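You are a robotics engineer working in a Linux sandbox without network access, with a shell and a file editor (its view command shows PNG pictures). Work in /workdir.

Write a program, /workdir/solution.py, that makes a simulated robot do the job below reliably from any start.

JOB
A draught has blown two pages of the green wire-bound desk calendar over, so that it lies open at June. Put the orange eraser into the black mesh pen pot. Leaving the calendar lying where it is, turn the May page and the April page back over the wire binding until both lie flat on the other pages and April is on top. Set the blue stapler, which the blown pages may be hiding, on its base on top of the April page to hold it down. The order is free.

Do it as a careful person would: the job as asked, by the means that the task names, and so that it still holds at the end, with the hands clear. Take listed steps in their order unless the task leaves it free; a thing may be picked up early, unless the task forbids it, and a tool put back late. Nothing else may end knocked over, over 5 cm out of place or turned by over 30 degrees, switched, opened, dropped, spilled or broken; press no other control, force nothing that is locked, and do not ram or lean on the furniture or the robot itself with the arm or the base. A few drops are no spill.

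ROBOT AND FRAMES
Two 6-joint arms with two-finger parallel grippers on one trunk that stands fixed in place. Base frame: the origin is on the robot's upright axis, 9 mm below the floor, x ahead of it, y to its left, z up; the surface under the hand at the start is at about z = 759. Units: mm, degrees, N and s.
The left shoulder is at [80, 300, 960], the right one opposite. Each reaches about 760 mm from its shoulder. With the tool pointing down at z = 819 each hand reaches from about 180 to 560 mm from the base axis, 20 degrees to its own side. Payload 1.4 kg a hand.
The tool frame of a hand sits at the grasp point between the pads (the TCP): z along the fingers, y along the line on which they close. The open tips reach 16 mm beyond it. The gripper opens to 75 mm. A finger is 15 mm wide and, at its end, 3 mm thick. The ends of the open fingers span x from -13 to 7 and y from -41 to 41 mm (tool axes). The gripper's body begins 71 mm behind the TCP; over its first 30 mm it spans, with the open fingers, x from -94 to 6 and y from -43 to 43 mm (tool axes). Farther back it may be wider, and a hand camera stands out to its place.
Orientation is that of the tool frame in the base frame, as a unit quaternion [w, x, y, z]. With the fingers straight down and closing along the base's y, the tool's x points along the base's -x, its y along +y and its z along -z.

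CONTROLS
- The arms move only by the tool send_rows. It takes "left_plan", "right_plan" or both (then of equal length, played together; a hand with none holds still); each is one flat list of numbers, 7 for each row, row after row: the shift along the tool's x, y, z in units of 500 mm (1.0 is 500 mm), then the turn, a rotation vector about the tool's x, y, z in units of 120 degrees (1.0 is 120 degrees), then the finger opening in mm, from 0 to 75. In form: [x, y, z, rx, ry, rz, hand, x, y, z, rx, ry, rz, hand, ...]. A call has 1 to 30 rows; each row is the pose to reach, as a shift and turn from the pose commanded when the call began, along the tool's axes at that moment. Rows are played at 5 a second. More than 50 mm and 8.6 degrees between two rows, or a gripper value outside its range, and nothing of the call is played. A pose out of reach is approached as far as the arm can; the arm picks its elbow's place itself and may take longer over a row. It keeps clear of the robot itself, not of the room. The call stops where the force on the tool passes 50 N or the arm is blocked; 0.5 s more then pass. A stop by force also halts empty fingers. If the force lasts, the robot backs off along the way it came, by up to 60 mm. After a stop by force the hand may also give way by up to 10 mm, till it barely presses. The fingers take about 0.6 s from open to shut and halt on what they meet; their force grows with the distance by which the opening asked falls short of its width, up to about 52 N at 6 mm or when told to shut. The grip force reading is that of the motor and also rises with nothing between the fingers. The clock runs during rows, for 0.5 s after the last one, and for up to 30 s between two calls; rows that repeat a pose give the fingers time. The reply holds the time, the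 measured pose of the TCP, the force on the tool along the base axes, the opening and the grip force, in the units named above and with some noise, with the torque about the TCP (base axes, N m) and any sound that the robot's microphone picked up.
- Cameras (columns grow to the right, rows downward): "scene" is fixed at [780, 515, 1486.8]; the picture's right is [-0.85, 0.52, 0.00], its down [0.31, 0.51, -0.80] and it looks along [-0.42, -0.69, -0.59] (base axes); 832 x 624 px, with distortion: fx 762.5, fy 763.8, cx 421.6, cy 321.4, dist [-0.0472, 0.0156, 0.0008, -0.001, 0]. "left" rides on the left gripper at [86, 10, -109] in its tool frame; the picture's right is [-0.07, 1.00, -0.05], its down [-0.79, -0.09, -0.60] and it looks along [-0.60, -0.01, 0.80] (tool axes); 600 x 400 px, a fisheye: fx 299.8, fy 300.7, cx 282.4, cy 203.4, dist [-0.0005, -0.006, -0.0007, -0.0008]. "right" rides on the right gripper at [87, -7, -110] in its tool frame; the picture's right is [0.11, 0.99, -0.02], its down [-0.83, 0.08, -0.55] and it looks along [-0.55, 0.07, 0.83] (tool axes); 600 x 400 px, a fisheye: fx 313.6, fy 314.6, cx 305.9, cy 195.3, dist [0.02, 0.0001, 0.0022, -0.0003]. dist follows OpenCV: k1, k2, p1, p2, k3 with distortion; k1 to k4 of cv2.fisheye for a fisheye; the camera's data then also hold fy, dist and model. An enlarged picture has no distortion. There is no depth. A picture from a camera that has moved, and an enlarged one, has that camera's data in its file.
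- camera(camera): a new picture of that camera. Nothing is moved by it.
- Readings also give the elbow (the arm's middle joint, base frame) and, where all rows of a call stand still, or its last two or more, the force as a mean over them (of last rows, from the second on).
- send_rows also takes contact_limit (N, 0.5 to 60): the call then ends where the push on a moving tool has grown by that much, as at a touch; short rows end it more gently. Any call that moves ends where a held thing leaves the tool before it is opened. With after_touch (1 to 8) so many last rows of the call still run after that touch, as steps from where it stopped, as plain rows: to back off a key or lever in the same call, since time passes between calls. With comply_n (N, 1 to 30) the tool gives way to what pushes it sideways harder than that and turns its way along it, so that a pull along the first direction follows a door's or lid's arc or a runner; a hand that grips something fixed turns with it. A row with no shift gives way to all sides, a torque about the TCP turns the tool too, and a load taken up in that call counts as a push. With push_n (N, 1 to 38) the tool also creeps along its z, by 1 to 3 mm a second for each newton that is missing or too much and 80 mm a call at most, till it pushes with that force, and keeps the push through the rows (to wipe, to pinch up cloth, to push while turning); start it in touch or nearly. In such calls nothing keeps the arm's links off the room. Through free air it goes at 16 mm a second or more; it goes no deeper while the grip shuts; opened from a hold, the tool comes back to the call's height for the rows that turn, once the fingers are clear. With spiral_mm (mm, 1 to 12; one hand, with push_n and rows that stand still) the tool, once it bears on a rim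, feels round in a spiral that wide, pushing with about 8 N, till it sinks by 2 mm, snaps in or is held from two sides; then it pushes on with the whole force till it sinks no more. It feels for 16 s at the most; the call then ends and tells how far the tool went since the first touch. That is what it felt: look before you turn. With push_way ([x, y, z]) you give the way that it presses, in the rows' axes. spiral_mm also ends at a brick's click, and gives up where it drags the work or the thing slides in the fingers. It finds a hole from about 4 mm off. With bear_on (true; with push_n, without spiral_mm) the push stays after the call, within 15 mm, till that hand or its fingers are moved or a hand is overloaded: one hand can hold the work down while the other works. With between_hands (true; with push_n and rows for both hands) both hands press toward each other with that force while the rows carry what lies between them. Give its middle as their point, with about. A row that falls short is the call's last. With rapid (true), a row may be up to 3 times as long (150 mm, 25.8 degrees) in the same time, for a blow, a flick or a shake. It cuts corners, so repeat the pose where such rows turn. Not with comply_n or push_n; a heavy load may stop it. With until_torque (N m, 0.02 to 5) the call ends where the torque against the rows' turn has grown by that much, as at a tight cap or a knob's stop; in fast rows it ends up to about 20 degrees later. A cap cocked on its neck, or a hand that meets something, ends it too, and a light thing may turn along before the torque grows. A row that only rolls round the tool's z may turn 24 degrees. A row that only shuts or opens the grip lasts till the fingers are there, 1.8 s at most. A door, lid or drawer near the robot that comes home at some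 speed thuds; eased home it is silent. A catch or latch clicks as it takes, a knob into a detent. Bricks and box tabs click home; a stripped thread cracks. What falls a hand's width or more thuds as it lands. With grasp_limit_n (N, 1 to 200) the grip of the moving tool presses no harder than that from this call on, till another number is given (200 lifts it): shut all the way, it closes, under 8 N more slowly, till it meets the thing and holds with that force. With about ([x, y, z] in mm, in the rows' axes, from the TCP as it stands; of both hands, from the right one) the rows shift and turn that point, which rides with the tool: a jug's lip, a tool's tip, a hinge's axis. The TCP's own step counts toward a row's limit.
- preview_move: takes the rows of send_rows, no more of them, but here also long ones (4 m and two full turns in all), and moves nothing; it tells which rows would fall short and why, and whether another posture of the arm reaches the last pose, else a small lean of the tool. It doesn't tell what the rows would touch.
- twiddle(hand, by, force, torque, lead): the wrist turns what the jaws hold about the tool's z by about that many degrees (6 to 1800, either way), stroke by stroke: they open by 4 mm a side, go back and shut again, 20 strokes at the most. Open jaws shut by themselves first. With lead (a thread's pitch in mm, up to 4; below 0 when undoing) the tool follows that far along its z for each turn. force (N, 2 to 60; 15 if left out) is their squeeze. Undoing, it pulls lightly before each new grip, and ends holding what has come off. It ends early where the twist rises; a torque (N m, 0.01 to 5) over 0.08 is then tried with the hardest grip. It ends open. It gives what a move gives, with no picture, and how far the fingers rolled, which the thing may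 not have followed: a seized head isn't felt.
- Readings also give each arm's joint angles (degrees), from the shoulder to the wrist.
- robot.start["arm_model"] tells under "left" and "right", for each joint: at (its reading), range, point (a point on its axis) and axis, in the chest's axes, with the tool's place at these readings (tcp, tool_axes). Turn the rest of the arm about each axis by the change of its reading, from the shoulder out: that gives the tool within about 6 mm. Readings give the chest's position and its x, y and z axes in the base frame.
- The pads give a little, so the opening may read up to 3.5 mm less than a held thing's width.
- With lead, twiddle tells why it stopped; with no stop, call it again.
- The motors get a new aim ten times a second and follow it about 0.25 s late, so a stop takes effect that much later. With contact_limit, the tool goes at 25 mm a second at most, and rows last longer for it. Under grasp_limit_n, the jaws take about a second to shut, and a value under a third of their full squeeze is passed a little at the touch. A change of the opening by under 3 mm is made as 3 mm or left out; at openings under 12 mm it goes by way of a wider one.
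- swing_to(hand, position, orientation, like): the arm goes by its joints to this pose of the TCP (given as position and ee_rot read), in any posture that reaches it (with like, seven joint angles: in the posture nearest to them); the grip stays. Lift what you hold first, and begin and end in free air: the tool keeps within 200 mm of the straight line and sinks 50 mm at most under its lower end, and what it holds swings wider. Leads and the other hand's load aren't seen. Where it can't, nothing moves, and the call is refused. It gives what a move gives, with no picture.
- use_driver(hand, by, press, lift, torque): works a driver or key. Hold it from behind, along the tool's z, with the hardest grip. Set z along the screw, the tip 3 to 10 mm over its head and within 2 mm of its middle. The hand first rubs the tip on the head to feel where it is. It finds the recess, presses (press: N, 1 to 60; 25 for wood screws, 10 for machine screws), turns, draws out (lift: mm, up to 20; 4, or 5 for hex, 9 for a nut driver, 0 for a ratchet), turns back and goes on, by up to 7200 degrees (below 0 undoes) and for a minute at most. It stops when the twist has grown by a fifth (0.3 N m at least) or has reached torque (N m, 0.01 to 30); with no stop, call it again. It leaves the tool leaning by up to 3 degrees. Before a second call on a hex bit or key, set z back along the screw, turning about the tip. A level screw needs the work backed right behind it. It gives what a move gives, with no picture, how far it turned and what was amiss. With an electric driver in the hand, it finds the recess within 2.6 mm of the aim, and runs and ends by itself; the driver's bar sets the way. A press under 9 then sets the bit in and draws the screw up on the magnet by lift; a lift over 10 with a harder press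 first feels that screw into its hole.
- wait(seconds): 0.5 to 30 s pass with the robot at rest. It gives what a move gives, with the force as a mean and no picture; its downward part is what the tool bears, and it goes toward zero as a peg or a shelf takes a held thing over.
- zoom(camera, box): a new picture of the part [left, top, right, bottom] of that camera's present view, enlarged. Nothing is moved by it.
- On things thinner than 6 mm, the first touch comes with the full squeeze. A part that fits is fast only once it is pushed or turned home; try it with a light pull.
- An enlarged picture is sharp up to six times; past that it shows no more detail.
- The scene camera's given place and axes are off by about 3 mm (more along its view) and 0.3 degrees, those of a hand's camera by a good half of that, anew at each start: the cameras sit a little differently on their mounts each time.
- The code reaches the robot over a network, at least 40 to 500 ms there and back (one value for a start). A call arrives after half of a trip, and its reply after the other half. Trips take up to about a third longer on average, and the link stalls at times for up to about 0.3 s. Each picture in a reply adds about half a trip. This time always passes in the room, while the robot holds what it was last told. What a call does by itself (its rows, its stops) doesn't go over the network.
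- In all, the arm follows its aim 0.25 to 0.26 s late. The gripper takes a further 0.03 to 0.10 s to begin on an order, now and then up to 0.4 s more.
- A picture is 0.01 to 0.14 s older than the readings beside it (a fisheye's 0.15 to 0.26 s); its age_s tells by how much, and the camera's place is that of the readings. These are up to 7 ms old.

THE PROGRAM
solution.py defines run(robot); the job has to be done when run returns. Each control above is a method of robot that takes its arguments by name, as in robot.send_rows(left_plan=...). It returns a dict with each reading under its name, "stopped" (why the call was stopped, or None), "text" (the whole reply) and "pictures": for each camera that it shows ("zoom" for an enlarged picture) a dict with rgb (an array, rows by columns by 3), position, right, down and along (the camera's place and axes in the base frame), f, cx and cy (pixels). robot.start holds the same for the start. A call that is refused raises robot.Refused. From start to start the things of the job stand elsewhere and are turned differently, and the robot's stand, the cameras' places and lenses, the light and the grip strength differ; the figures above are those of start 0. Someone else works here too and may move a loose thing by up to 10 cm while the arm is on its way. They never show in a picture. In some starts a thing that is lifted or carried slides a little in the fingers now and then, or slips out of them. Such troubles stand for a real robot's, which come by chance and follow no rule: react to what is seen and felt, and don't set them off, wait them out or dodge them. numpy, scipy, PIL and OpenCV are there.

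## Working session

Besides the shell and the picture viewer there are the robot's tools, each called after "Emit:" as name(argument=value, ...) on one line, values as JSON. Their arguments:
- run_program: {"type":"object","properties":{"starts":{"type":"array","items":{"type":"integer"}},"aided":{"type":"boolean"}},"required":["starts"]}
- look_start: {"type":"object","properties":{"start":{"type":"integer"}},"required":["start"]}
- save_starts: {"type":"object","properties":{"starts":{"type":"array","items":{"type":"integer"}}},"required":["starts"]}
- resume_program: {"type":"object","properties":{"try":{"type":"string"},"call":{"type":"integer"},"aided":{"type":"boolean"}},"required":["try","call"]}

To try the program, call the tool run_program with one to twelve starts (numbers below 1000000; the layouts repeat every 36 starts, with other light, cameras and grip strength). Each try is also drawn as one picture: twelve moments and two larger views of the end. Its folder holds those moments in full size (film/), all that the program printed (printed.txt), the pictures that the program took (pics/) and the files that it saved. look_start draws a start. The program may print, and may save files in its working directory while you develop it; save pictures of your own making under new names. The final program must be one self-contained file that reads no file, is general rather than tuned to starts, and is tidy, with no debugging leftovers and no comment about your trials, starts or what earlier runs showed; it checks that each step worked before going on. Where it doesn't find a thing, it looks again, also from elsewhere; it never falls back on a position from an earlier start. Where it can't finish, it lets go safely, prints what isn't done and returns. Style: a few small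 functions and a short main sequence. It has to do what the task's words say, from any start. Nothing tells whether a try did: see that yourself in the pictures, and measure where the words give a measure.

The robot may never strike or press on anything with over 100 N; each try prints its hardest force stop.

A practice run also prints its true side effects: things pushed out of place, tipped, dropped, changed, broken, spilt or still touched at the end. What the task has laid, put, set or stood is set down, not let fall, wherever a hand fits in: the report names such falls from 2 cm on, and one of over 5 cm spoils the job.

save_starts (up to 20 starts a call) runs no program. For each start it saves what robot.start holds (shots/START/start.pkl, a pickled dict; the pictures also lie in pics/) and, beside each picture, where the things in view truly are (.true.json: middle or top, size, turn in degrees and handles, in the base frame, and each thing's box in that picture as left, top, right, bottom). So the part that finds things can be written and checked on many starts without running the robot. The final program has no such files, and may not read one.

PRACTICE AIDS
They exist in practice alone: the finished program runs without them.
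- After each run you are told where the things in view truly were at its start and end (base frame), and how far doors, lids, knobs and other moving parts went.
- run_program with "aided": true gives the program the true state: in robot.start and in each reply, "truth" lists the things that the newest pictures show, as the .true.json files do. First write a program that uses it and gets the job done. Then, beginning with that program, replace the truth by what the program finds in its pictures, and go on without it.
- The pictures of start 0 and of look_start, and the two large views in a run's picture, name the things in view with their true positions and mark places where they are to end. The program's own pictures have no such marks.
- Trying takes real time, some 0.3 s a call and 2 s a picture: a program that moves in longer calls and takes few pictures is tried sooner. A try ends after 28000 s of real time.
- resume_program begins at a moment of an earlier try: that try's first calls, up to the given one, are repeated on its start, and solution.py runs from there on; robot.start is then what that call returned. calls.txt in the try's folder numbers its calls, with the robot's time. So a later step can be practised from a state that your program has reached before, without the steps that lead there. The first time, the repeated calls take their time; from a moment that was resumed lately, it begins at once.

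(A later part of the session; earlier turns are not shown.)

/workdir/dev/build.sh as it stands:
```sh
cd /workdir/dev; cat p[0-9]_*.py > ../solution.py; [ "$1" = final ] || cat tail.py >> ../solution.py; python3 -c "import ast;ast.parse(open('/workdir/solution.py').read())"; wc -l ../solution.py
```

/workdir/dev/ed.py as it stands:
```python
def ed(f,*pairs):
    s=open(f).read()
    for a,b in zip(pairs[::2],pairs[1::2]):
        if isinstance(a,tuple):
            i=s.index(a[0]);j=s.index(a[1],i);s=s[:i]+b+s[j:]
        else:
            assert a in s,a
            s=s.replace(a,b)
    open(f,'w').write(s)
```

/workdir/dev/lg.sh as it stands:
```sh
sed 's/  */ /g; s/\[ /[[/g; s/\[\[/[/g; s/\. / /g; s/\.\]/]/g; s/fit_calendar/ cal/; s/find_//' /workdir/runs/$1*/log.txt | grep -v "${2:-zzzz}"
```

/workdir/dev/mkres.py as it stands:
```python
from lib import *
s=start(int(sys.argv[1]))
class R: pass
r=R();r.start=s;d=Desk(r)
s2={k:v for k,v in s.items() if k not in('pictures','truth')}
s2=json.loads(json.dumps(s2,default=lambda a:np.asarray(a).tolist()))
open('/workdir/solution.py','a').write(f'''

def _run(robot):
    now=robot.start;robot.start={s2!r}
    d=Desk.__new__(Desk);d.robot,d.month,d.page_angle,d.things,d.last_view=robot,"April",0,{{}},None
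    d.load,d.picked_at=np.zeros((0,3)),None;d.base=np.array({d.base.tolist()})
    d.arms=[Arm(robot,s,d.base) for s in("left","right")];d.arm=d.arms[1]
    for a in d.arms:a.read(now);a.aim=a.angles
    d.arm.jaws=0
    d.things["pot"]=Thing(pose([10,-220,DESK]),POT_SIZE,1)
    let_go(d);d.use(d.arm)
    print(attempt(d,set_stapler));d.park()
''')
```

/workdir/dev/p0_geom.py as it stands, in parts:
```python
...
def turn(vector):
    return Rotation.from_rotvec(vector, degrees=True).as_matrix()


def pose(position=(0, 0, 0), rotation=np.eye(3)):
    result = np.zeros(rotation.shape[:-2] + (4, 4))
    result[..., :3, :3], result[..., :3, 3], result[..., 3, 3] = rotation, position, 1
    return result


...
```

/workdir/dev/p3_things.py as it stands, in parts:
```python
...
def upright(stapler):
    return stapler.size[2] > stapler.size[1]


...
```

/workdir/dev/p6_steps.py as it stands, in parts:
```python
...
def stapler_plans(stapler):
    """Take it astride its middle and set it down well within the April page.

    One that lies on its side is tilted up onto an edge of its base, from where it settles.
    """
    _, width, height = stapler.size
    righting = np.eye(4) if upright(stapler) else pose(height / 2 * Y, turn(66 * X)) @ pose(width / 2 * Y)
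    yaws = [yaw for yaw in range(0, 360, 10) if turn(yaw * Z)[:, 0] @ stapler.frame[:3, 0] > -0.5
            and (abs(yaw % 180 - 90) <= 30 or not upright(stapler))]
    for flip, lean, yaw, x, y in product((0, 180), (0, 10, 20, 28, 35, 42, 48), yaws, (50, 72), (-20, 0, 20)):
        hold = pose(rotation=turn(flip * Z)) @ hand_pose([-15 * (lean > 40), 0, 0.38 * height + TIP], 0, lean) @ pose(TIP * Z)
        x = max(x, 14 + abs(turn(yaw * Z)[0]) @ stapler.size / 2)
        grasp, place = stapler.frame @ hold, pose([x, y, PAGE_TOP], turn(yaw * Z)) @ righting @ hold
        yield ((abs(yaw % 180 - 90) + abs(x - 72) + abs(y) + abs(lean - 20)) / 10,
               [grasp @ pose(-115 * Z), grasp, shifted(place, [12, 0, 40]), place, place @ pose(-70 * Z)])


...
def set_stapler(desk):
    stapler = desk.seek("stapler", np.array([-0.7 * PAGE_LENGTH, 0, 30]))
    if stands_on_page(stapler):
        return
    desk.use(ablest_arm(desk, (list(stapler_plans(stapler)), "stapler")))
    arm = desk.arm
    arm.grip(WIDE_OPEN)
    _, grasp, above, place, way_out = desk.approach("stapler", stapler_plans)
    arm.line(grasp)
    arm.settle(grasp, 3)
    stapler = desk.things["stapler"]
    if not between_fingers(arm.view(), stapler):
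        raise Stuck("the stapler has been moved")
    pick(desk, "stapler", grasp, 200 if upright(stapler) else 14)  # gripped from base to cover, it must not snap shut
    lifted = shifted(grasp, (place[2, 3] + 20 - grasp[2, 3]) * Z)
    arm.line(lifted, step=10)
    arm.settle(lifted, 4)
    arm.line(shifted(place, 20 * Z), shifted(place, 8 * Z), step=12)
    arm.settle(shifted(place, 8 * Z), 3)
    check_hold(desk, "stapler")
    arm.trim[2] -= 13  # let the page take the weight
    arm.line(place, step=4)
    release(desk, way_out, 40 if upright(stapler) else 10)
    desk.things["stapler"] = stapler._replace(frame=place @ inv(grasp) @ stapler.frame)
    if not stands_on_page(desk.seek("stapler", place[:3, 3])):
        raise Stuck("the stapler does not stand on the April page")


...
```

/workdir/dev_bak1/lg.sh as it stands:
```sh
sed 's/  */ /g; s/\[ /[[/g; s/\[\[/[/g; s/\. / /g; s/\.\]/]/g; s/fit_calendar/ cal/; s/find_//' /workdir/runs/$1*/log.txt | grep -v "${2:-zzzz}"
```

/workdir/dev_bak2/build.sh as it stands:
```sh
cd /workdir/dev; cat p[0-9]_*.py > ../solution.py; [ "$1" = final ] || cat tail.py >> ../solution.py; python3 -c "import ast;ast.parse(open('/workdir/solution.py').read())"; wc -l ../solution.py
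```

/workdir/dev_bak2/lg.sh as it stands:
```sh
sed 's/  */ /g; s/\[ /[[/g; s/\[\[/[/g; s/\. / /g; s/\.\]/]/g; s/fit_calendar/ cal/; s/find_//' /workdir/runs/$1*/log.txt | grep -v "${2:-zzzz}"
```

Emit:
resume_program(try="029_start241", call=152)

```text
start 241: the program ran to its end; ended at 377 s after 68 calls; force stops 0; side effects: none; picture: runs/036_start241/film.png
truly, at the start (base frame, mm): eraser middle [501.0, -54.0, 763.0], turned 3.0 degrees; pen pot middle [469.0, -206.0, 799.0], turned -87.0 degrees; april page middle [385.0, 10.0, 782.0], turned to 155.3 degrees (shut 0.0, open 335.0); may page middle [385.0, 10.0, 782.0], turned to 155.2 degrees (shut 0.0, open 335.0); stapler middle [338.0, -1.0, 762.0], turned -75.0 degrees; desk calendar middle [530.0, 18.0, 752.0], turned 93.0 degrees; hole punch lever middle [580.0, -414.0, 801.0], turned to -0.0 degrees (shut 0.0, open 16.0); hole punch middle [586.0, -422.0, 765.0], turned -143.0 degrees; sparkling water bottle middle [666.0, -325.0, 854.0], turned 101.0 degrees; lid middle [666.0, -325.0, 957.0], turned 101.0 degrees; stapler arm middle [338.0, -3.0, 785.0], turned to -0.0 degrees (shut 0.0, open 9.0); june page middle [516.0, 17.0, 757.0], turned to 0.2 degrees (shut 0.0, open 335.0); july page middle [516.0, 17.0, 756.0], turned to 0.2 degrees (shut 0.0, open 335.0); august page middle [516.0, 17.0, 756.0], turned to 0.1 degrees (shut 0.0, open 335.0); september page middle [516.0, 17.0, 756.0], turned to 0.1 degrees (shut 0.0, open 335.0); october page middle [516.0, 17.0, 755.0], turned to 0.1 degrees (shut 0.0, open 335.0)
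truly, at the end (base frame, mm): eraser middle [477.0, -201.0, 758.0], turned -159.0 degrees; pen pot middle [474.0, -201.0, 799.0], turned -89.0 degrees; april page middle [516.0, 13.0, 757.0], turned to 0.2 degrees (shut 0.0, open 335.0); may page middle [516.0, 13.0, 757.0], turned to 0.2 degrees (shut 0.0, open 335.0); stapler middle [496.0, 15.0, 772.0], turned 90.0 degrees; desk calendar middle [530.0, 14.0, 752.0], turned 94.0 degrees; hole punch lever middle [580.0, -414.0, 801.0], turned to -0.0 degrees (shut 0.0, open 16.0); lid middle [666.0, -325.0, 957.0], turned 101.0 degrees; stapler arm middle [497.0, 16.0, 795.0], turned to -0.0 degrees (shut 0.0, open 9.0); hole punch middle [586.0, -422.0, 765.0], turned -143.0 degrees; sparkling water bottle middle [666.0, -325.0, 854.0], turned 101.0 degrees; june page middle [516.0, 13.0, 756.0], turned to 0.1 degrees (shut 0.0, open 335.0); july page middle [516.0, 13.0, 756.0], turned to 0.1 degrees (shut 0.0, open 335.0); august page middle [516.0, 13.0, 756.0], turned to 0.1 degrees (shut 0.0, open 335.0); september page middle [516.0, 13.0, 755.0], turned to 0.1 degrees (shut 0.0, open 335.0); october page middle [516.0, 13.0, 755.0], turned to 0.0 degrees (shut 0.0, open 335.0)
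truly, parts that move: april page turns from 0 (shut) to 335 (open) degrees: 155.3 at the start, 0.1 to 155.3 on the way, 0.2 at the end; may page turns from 0 (shut) to 335 (open) degrees: 155.2 at the start, 0.1 to 155.2 on the way, 0.2 at the end; hole punch lever turns from 0 (shut) to 16 (open) degrees: -0 at the start, -0 to -0 on the way, -0 at the end; stapler arm turns from 0 (shut) to 9 (open) degrees: -0 at the start, -0 to 0.2 on the way, -0 at the end; june page turns from 0 (shut) to 335 (open) degrees: 0.2 at the start, 0.1 to 0.2 on the way, 0.1 at the end; july page turns from 0 (shut) to 335 (open) degrees: 0.2 at the start, 0.1 to 0.2 on the way, 0.1 at the end; august page turns from 0 (shut) to 335 (open) degrees: 0.1 at the start, 0 to 0.2 on the way, 0.1 at the end; september page turns from 0 (shut) to 335 (open) degrees: 0.1 at the start, 0 to 0.1 on the way, 0.1 at the end
None
```

Emit:
resume_program(try="022_start241", call=89)

```text
start 241: the program ran to its end; ended at 473 s after 158 calls; force stops 0; side effects: none; picture: runs/037_start241/film.png
truly, at the start (base frame, mm): eraser middle [501.0, -54.0, 763.0], turned 3.0 degrees; pen pot middle [469.0, -206.0, 799.0], turned -87.0 degrees; april page middle [385.0, 10.0, 782.0], turned to 155.3 degrees (shut 0.0, open 335.0); may page middle [385.0, 10.0, 782.0], turned to 155.2 degrees (shut 0.0, open 335.0); stapler middle [338.0, -1.0, 762.0], turned -75.0 degrees; desk calendar middle [530.0, 18.0, 752.0], turned 93.0 degrees; hole punch lever middle [580.0, -414.0, 801.0], turned to -0.0 degrees (shut 0.0, open 16.0); hole punch middle [586.0, -422.0, 765.0], turned -143.0 degrees; sparkling water bottle middle [666.0, -325.0, 854.0], turned 101.0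 degrees; lid middle [666.0, -325.0, 957.0], turned 101.0 degrees; stapler arm middle [338.0, -3.0, 785.0], turned to -0.0 degrees (shut 0.0, open 9.0); june page middle [516.0, 17.0, 757.0], turned to 0.2 degrees (shut 0.0, open 335.0); july page middle [516.0, 17.0, 756.0], turned to 0.2 degrees (shut 0.0, open 335.0); august page middle [516.0, 17.0, 756.0], turned to 0.1 degrees (shut 0.0, open 335.0); september page middle [516.0, 17.0, 756.0], turned to 0.1 degrees (shut 0.0, open 335.0); october page middle [516.0, 17.0, 755.0], turned to 0.1 degrees (shut 0.0, open 335.0)
truly, at the end (base frame, mm): eraser middle [477.0, -201.0, 758.0], turned -159.0 degrees; pen pot middle [474.0, -201.0, 799.0], turned -89.0 degrees; april page middle [499.0, 5.0, 757.0], turned to 0.2 degrees (shut 0.0, open 335.0); may page middle [499.0, 5.0, 757.0], turned to 0.1 degrees (shut 0.0, open 335.0); stapler middle [490.0, 6.0, 772.0], turned 95.0 degrees; desk calendar middle [513.0, 6.0, 752.0], turned 93.0 degrees; hole punch lever middle [580.0, -414.0, 801.0], turned to -0.0 degrees (shut 0.0, open 16.0); stapler arm middle [490.0, 7.0, 795.0], turned to -0.0 degrees (shut 0.0, open 9.0); lid middle [666.0, -325.0, 957.0], turned 101.0 degrees; hole punch middle [586.0, -422.0, 765.0], turned -143.0 degrees; june page middle [499.0, 5.0, 756.0], turned to 0.1 degrees (shut 0.0, open 335.0); july page middle [499.0, 5.0, 756.0], turned to 0.1 degrees (shut 0.0, open 335.0); august page middle [499.0, 5.0, 756.0], turned to 0.1 degrees (shut 0.0, open 335.0); september page middle [499.0, 5.0, 755.0], turned to 0.1 degrees (shut 0.0, open 335.0); october page middle [499.0, 5.0, 755.0], turned to 0.0 degrees (shut 0.0, open 335.0); november page middle [499.0, 5.0, 755.0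], turned to 0.0 degrees (shut 0.0, open 335.0)
truly, parts that move: april page turns from 0 (shut) to 335 (open) degrees: 155.3 at the start, 0.1 to 155.3 on the way, 0.2 at the end; may page turns from 0 (shut) to 335 (open) degrees: 155.2 at the start, 0.1 to 155.2 on the way, 0.1 at the end; hole punch lever turns from 0 (shut) to 16 (open) degrees: -0 at the start, -0 to -0 on the way, -0 at the end; stapler arm turns from 0 (shut) to 9 (open) degrees: -0 at the start, -0 to 0.3 on the way, -0 at the end; june page turns from 0 (shut) to 335 (open) degrees: 0.2 at the start, 0.1 to 0.2 on the way, 0.1 at the end; july page turns from 0 (shut) to 335 (open) degrees: 0.2 at the start, 0.1 to 0.2 on the way, 0.1 at the end; august page turns from 0 (shut) to 335 (open) degrees: 0.1 at the start, 0 to 0.2 on the way, 0.1 at the end; september page turns from 0 (shut) to 335 (open) degrees: 0.1 at the start, 0 to 0.1 on the way, 0.1 at the end
stuck: the stapler does not stand on the April page
stuck: the stapler has been moved
None
```

```bash
cd /workdir/dev && sh lg.sh 037_start241 "let_go\|view\|rank\|calendar\|None" | sed -n '1,50p' | cut -c1-220
```

```text
stapler hand [-56 12 -6] y84 [135 51 34] 0.89
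stands_on_page False
grip (75,) -> 74.5 at [-121 -30 175] yaw59 lean15
stapler hand [-54 7 -6] y83 [141 53 36] 0.92
settle [-53 15 9] yaw83 lean20 err [-0.1 -1.3 -0.5] trim [-0.4 0.7 -4 ] q[41 51 77 44 77 -43]
between_fingers True
grip (0, 14) -> 53.2 at [-53 14 7] yaw83 lean20
grip (0, 14) -> 53.2 at [-53 14 7] yaw83 lean20
settle [-53 15 45] yaw83 lean20 err [1.5 0.7 1.1] trim [3.9 5.9 14 ] q[41 49 69 54 77 -43]
settle [101 31 41] yaw-30 lean68 err [-1.4 0.3 1.5] trim [3.9 5.9 14 ] q[28 56 97 -33 79 76]
grip (63.2,) -> 63.3 at [104 35 37] yaw-31 lean67
stapler scene [77 0 4] y-81 [138 51 35] 0.89
stapler hand [105 8 4] y95 [146 54 37] 0.79
stapler scene [78 0 4] y-82 [138 51 35] 0.88
stands_on_page False
!! STUCK in set_stapler the stapler does not stand on the April page
stapler scene [77 0 4] y-81 [138 52 35] 0.89
stapler scene [77 0 4] y-81 [138 51 35] 0.89
stands_on_page False
grip (75,) -> 74.9 at [55 31 162] yaw-32 lean26
stapler hand [84 -1 4] y-82 [143 54 36] 0.93
settle [85 -7 19] yaw-82 lean28 err [0.2 0.4 0 ] trim [0.7 -2.8 -3.5] q[29 65 51 50 67 -44]
between_fingers False
!! STUCK in set_stapler the stapler has been moved
stapler scene [77 0 4] y-81 [138 51 35] 0.89
stapler hand [96 12 4] y-80 [135 50 34] 0.75
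stands_on_page False
grip (75,) -> 74.9 at [30 26 165] yaw-31 lean20
stapler hand [93 10 4] y-80 [137 51 35] 0.89
settle [94 4 19] yaw-80 lean28 err [0.4 -0.2 0.6] trim [1 -2.4 -2.9] q[27 65 51 50 67 -44]
between_fingers True
grip (0, 14) -> 53.2 at [96 2 20] yaw-80 lean28
grip (0, 14) -> 53.2 at [96 2 20] yaw-80 lean28
settle [94 4 45] yaw-80 lean28 err [0.1 -0.2 -0.4] trim [2 -1.3 2.4] q[26 64 46 56 67 -45]
settle [87 -5 41] yaw-80 lean69 err [0.4 0.3 -2.7] trim [5.8 -6.5 20 ] q[43 49 113 -44 112 -66]
grip (62.8,) -> 62.6 at [90 -8 33] yaw-82 lean67
stapler hand [61 2 4] y-88 [142 36 53] 0.94
stands_on_page True
set_stapler ====== done
cpu 61 calls 158
```

View /workdir/runs/037_start241/film.png

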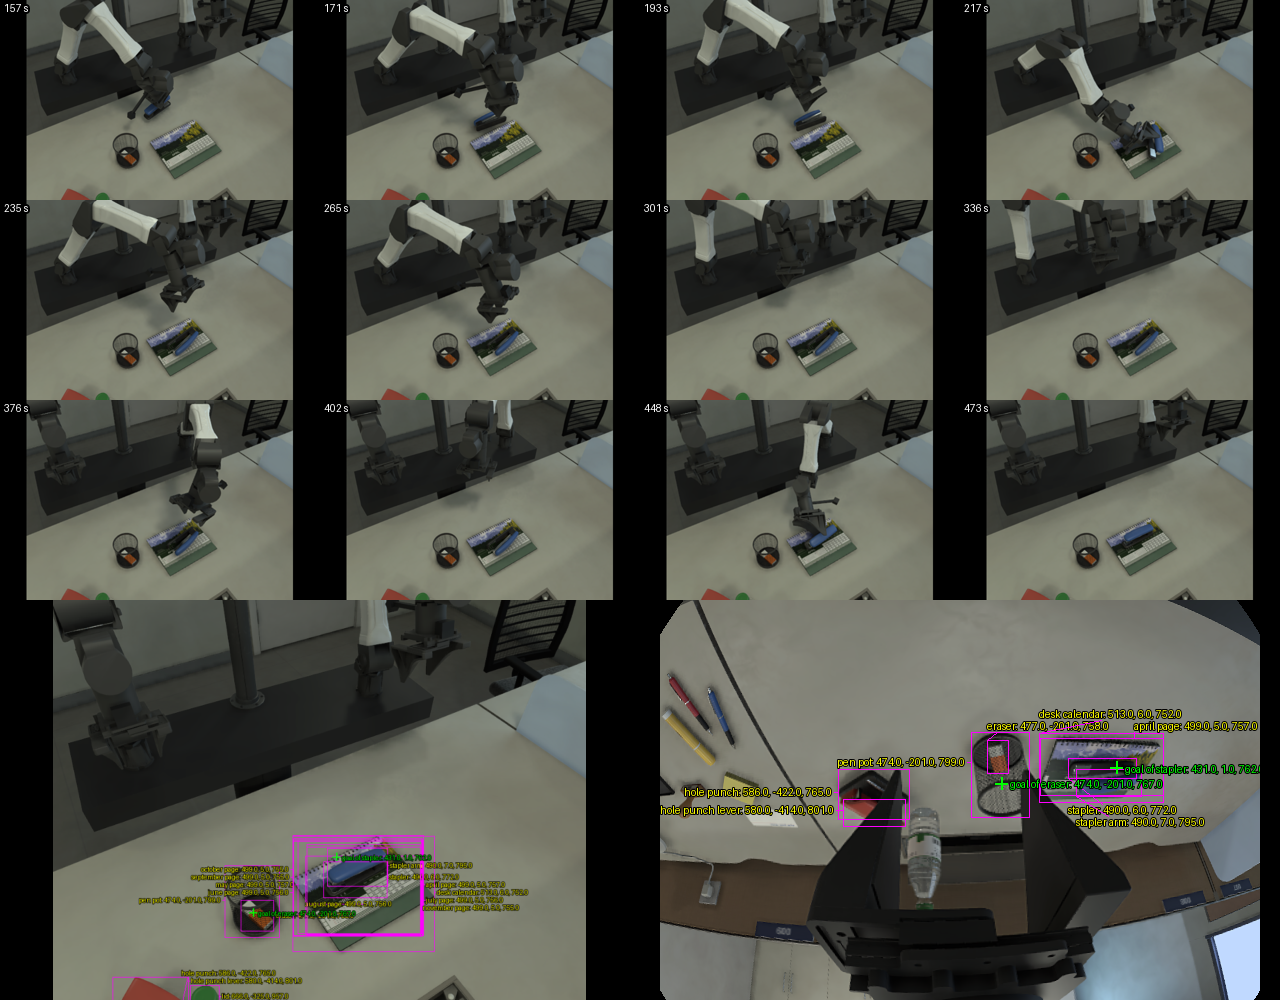

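```bash
cd /workdir/dev && python3 - <<'E'
from ed import ed
ed('p6_steps.py',
'''40 if upright(stapler) else 10''','40','pose(height / 2 * Y, turn(66 * X))','pose([0, height / 2, 4], turn(68 * X))')
E
sh build.sh && python3 mkres.py 241
```

```text
1053 ../solution.py
```

Emit:
resume_program(try="022_start241", call=89)

```text
start 241: the program ran to its end; ended at 242 s after 38 calls; force stops 0; side effects: none; picture: runs/038_start241/film.png
truly, at the start (base frame, mm): eraser middle [501.0, -54.0, 763.0], turned 3.0 degrees; pen pot middle [469.0, -206.0, 799.0], turned -87.0 degrees; april page middle [385.0, 10.0, 782.0], turned to 155.3 degrees (shut 0.0, open 335.0); may page middle [385.0, 10.0, 782.0], turned to 155.2 degrees (shut 0.0, open 335.0); stapler middle [338.0, -1.0, 762.0], turned -75.0 degrees; desk calendar middle [530.0, 18.0, 752.0], turned 93.0 degrees; hole punch lever middle [580.0, -414.0, 801.0], turned to -0.0 degrees (shut 0.0, open 16.0); hole punch middle [586.0, -422.0, 765.0], turned -143.0 degrees; sparkling water bottle middle [666.0, -325.0, 854.0], turned 101.0 degrees; lid middle [666.0, -325.0, 957.0], turned 101.0 degrees; stapler arm middle [338.0, -3.0, 785.0], turned to -0.0 degrees (shut 0.0, open 9.0); june page middle [516.0, 17.0, 757.0], turned to 0.2 degrees (shut 0.0, open 335.0); july page middle [516.0, 17.0, 756.0], turned to 0.2 degrees (shut 0.0, open 335.0); august page middle [516.0, 17.0, 756.0], turned to 0.1 degrees (shut 0.0, open 335.0); september page middle [516.0, 17.0, 756.0], turned to 0.1 degrees (shut 0.0, open 335.0); october page middle [516.0, 17.0, 755.0], turned to 0.1 degrees (shut 0.0, open 335.0)
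truly, at the end (base frame, mm): eraser middle [477.0, -201.0, 758.0], turned -159.0 degrees; pen pot middle [474.0, -201.0, 799.0], turned -89.0 degrees; april page middle [503.0, 5.0, 757.0], turned to 0.1 degrees (shut 0.0, open 335.0); may page middle [503.0, 5.0, 757.0], turned to 0.1 degrees (shut 0.0, open 335.0); stapler middle [527.0, 3.0, 771.0], turned 146.0 degrees; desk calendar middle [516.0, 6.0, 752.0], turned 94.0 degrees; hole punch lever middle [580.0, -414.0, 801.0], turned to -0.0 degrees (shut 0.0, open 16.0); lid middle [666.0, -325.0, 957.0], turned 101.0 degrees; hole punch middle [586.0, -422.0, 765.0], turned -143.0 degrees; sparkling water bottle middle [666.0, -325.0, 854.0], turned 101.0 degrees; stapler arm middle [526.0, 4.0, 795.0], turned to -0.0 degrees (shut 0.0, open 9.0)
truly, parts that move: april page turns from 0 (shut) to 335 (open) degrees: 155.3 at the start, 0.1 to 155.3 on the way, 0.1 at the end; may page turns from 0 (shut) to 335 (open) degrees: 155.2 at the start, 0.1 to 155.2 on the way, 0.1 at the end; hole punch lever turns from 0 (shut) to 16 (open) degrees: -0 at the start, -0 to -0 on the way, -0 at the end; stapler arm turns from 0 (shut) to 9 (open) degrees: -0 at the start, -0 to 0.1 on the way, -0 at the end; june page turns from 0 (shut) to 335 (open) degrees: 0.2 at the start, 0.1 to 0.2 on the way, 0.1 at the end; july page turns from 0 (shut) to 335 (open) degrees: 0.2 at the start, 0.1 to 0.2 on the way, 0.1 at the end; august page turns from 0 (shut) to 335 (open) degrees: 0.1 at the start, 0.1 to 0.1 on the way, 0.1 at the end; september page turns from 0 (shut) to 335 (open) degrees: 0.1 at the start, 0 to 0.1 on the way, 0 at the end
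None
```

Emit:
resume_program(try="029_start241", call=152)

```text
start 241: the program ran to its end; ended at 378 s after 69 calls; force stops 0; side effects: none; picture: runs/039_start241/film.png
truly, at the start (base frame, mm): eraser middle [501.0, -54.0, 763.0], turned 3.0 degrees; pen pot middle [469.0, -206.0, 799.0], turned -87.0 degrees; april page middle [385.0, 10.0, 782.0], turned to 155.3 degrees (shut 0.0, open 335.0); may page middle [385.0, 10.0, 782.0], turned to 155.2 degrees (shut 0.0, open 335.0); stapler middle [338.0, -1.0, 762.0], turned -75.0 degrees; desk calendar middle [530.0, 18.0, 752.0], turned 93.0 degrees; hole punch lever middle [580.0, -414.0, 801.0], turned to -0.0 degrees (shut 0.0, open 16.0); hole punch middle [586.0, -422.0, 765.0], turned -143.0 degrees; sparkling water bottle middle [666.0, -325.0, 854.0], turned 101.0 degrees; lid middle [666.0, -325.0, 957.0], turned 101.0 degrees; stapler arm middle [338.0, -3.0, 785.0], turned to -0.0 degrees (shut 0.0, open 9.0); june page middle [516.0, 17.0, 757.0], turned to 0.2 degrees (shut 0.0, open 335.0); july page middle [516.0, 17.0, 756.0], turned to 0.2 degrees (shut 0.0, open 335.0); august page middle [516.0, 17.0, 756.0], turned to 0.1 degrees (shut 0.0, open 335.0); september page middle [516.0, 17.0, 756.0], turned to 0.1 degrees (shut 0.0, open 335.0); october page middle [516.0, 17.0, 755.0], turned to 0.1 degrees (shut 0.0, open 335.0)
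truly, at the end (base frame, mm): eraser middle [477.0, -201.0, 758.0], turned -159.0 degrees; pen pot middle [474.0, -201.0, 799.0], turned -89.0 degrees; april page middle [512.0, 13.0, 757.0], turned to 0.2 degrees (shut 0.0, open 335.0); may page middle [512.0, 13.0, 757.0], turned to 0.2 degrees (shut 0.0, open 335.0); stapler middle [493.0, 19.0, 772.0], turned 102.0 degrees; desk calendar middle [526.0, 14.0, 752.0], turned 94.0 degrees; hole punch lever middle [580.0, -414.0, 801.0], turned to -0.0 degrees (shut 0.0, open 16.0); lid middle [666.0, -325.0, 957.0], turned 101.0 degrees; stapler arm middle [494.0, 20.0, 795.0], turned to -0.0 degrees (shut 0.0, open 9.0); hole punch middle [586.0, -422.0, 765.0], turned -143.0 degrees; sparkling water bottle middle [666.0, -325.0, 854.0], turned 101.0 degrees; june page middle [512.0, 13.0, 756.0], turned to 0.1 degrees (shut 0.0, open 335.0); july page middle [512.0, 13.0, 756.0], turned to 0.1 degrees (shut 0.0, open 335.0); august page middle [512.0, 13.0, 756.0], turned to 0.1 degrees (shut 0.0, open 335.0); september page middle [512.0, 13.0, 755.0], turned to 0.1 degrees (shut 0.0, open 335.0)
truly, parts that move: april page turns from 0 (shut) to 335 (open) degrees: 155.3 at the start, 0.1 to 155.3 on the way, 0.2 at the end; may page turns from 0 (shut) to 335 (open) degrees: 155.2 at the start, 0.1 to 155.2 on the way, 0.2 at the end; hole punch lever turns from 0 (shut) to 16 (open) degrees: -0 at the start, -0 to -0 on the way, -0 at the end; stapler arm turns from 0 (shut) to 9 (open) degrees: -0 at the start, -0 to 0.4 on the way, -0 at the end; june page turns from 0 (shut) to 335 (open) degrees: 0.2 at the start, 0.1 to 0.2 on the way, 0.1 at the end; july page turns from 0 (shut) to 335 (open) degrees: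 0.2 at the start, 0.1 to 0.2 on the way, 0.1 at the end; august page turns from 0 (shut) to 335 (open) degrees: 0.1 at the start, 0 to 0.2 on the way, 0.1 at the end; september page turns from 0 (shut) to 335 (open) degrees: 0.1 at the start, 0 to 0.1 on the way, 0.1 at the end
None
```

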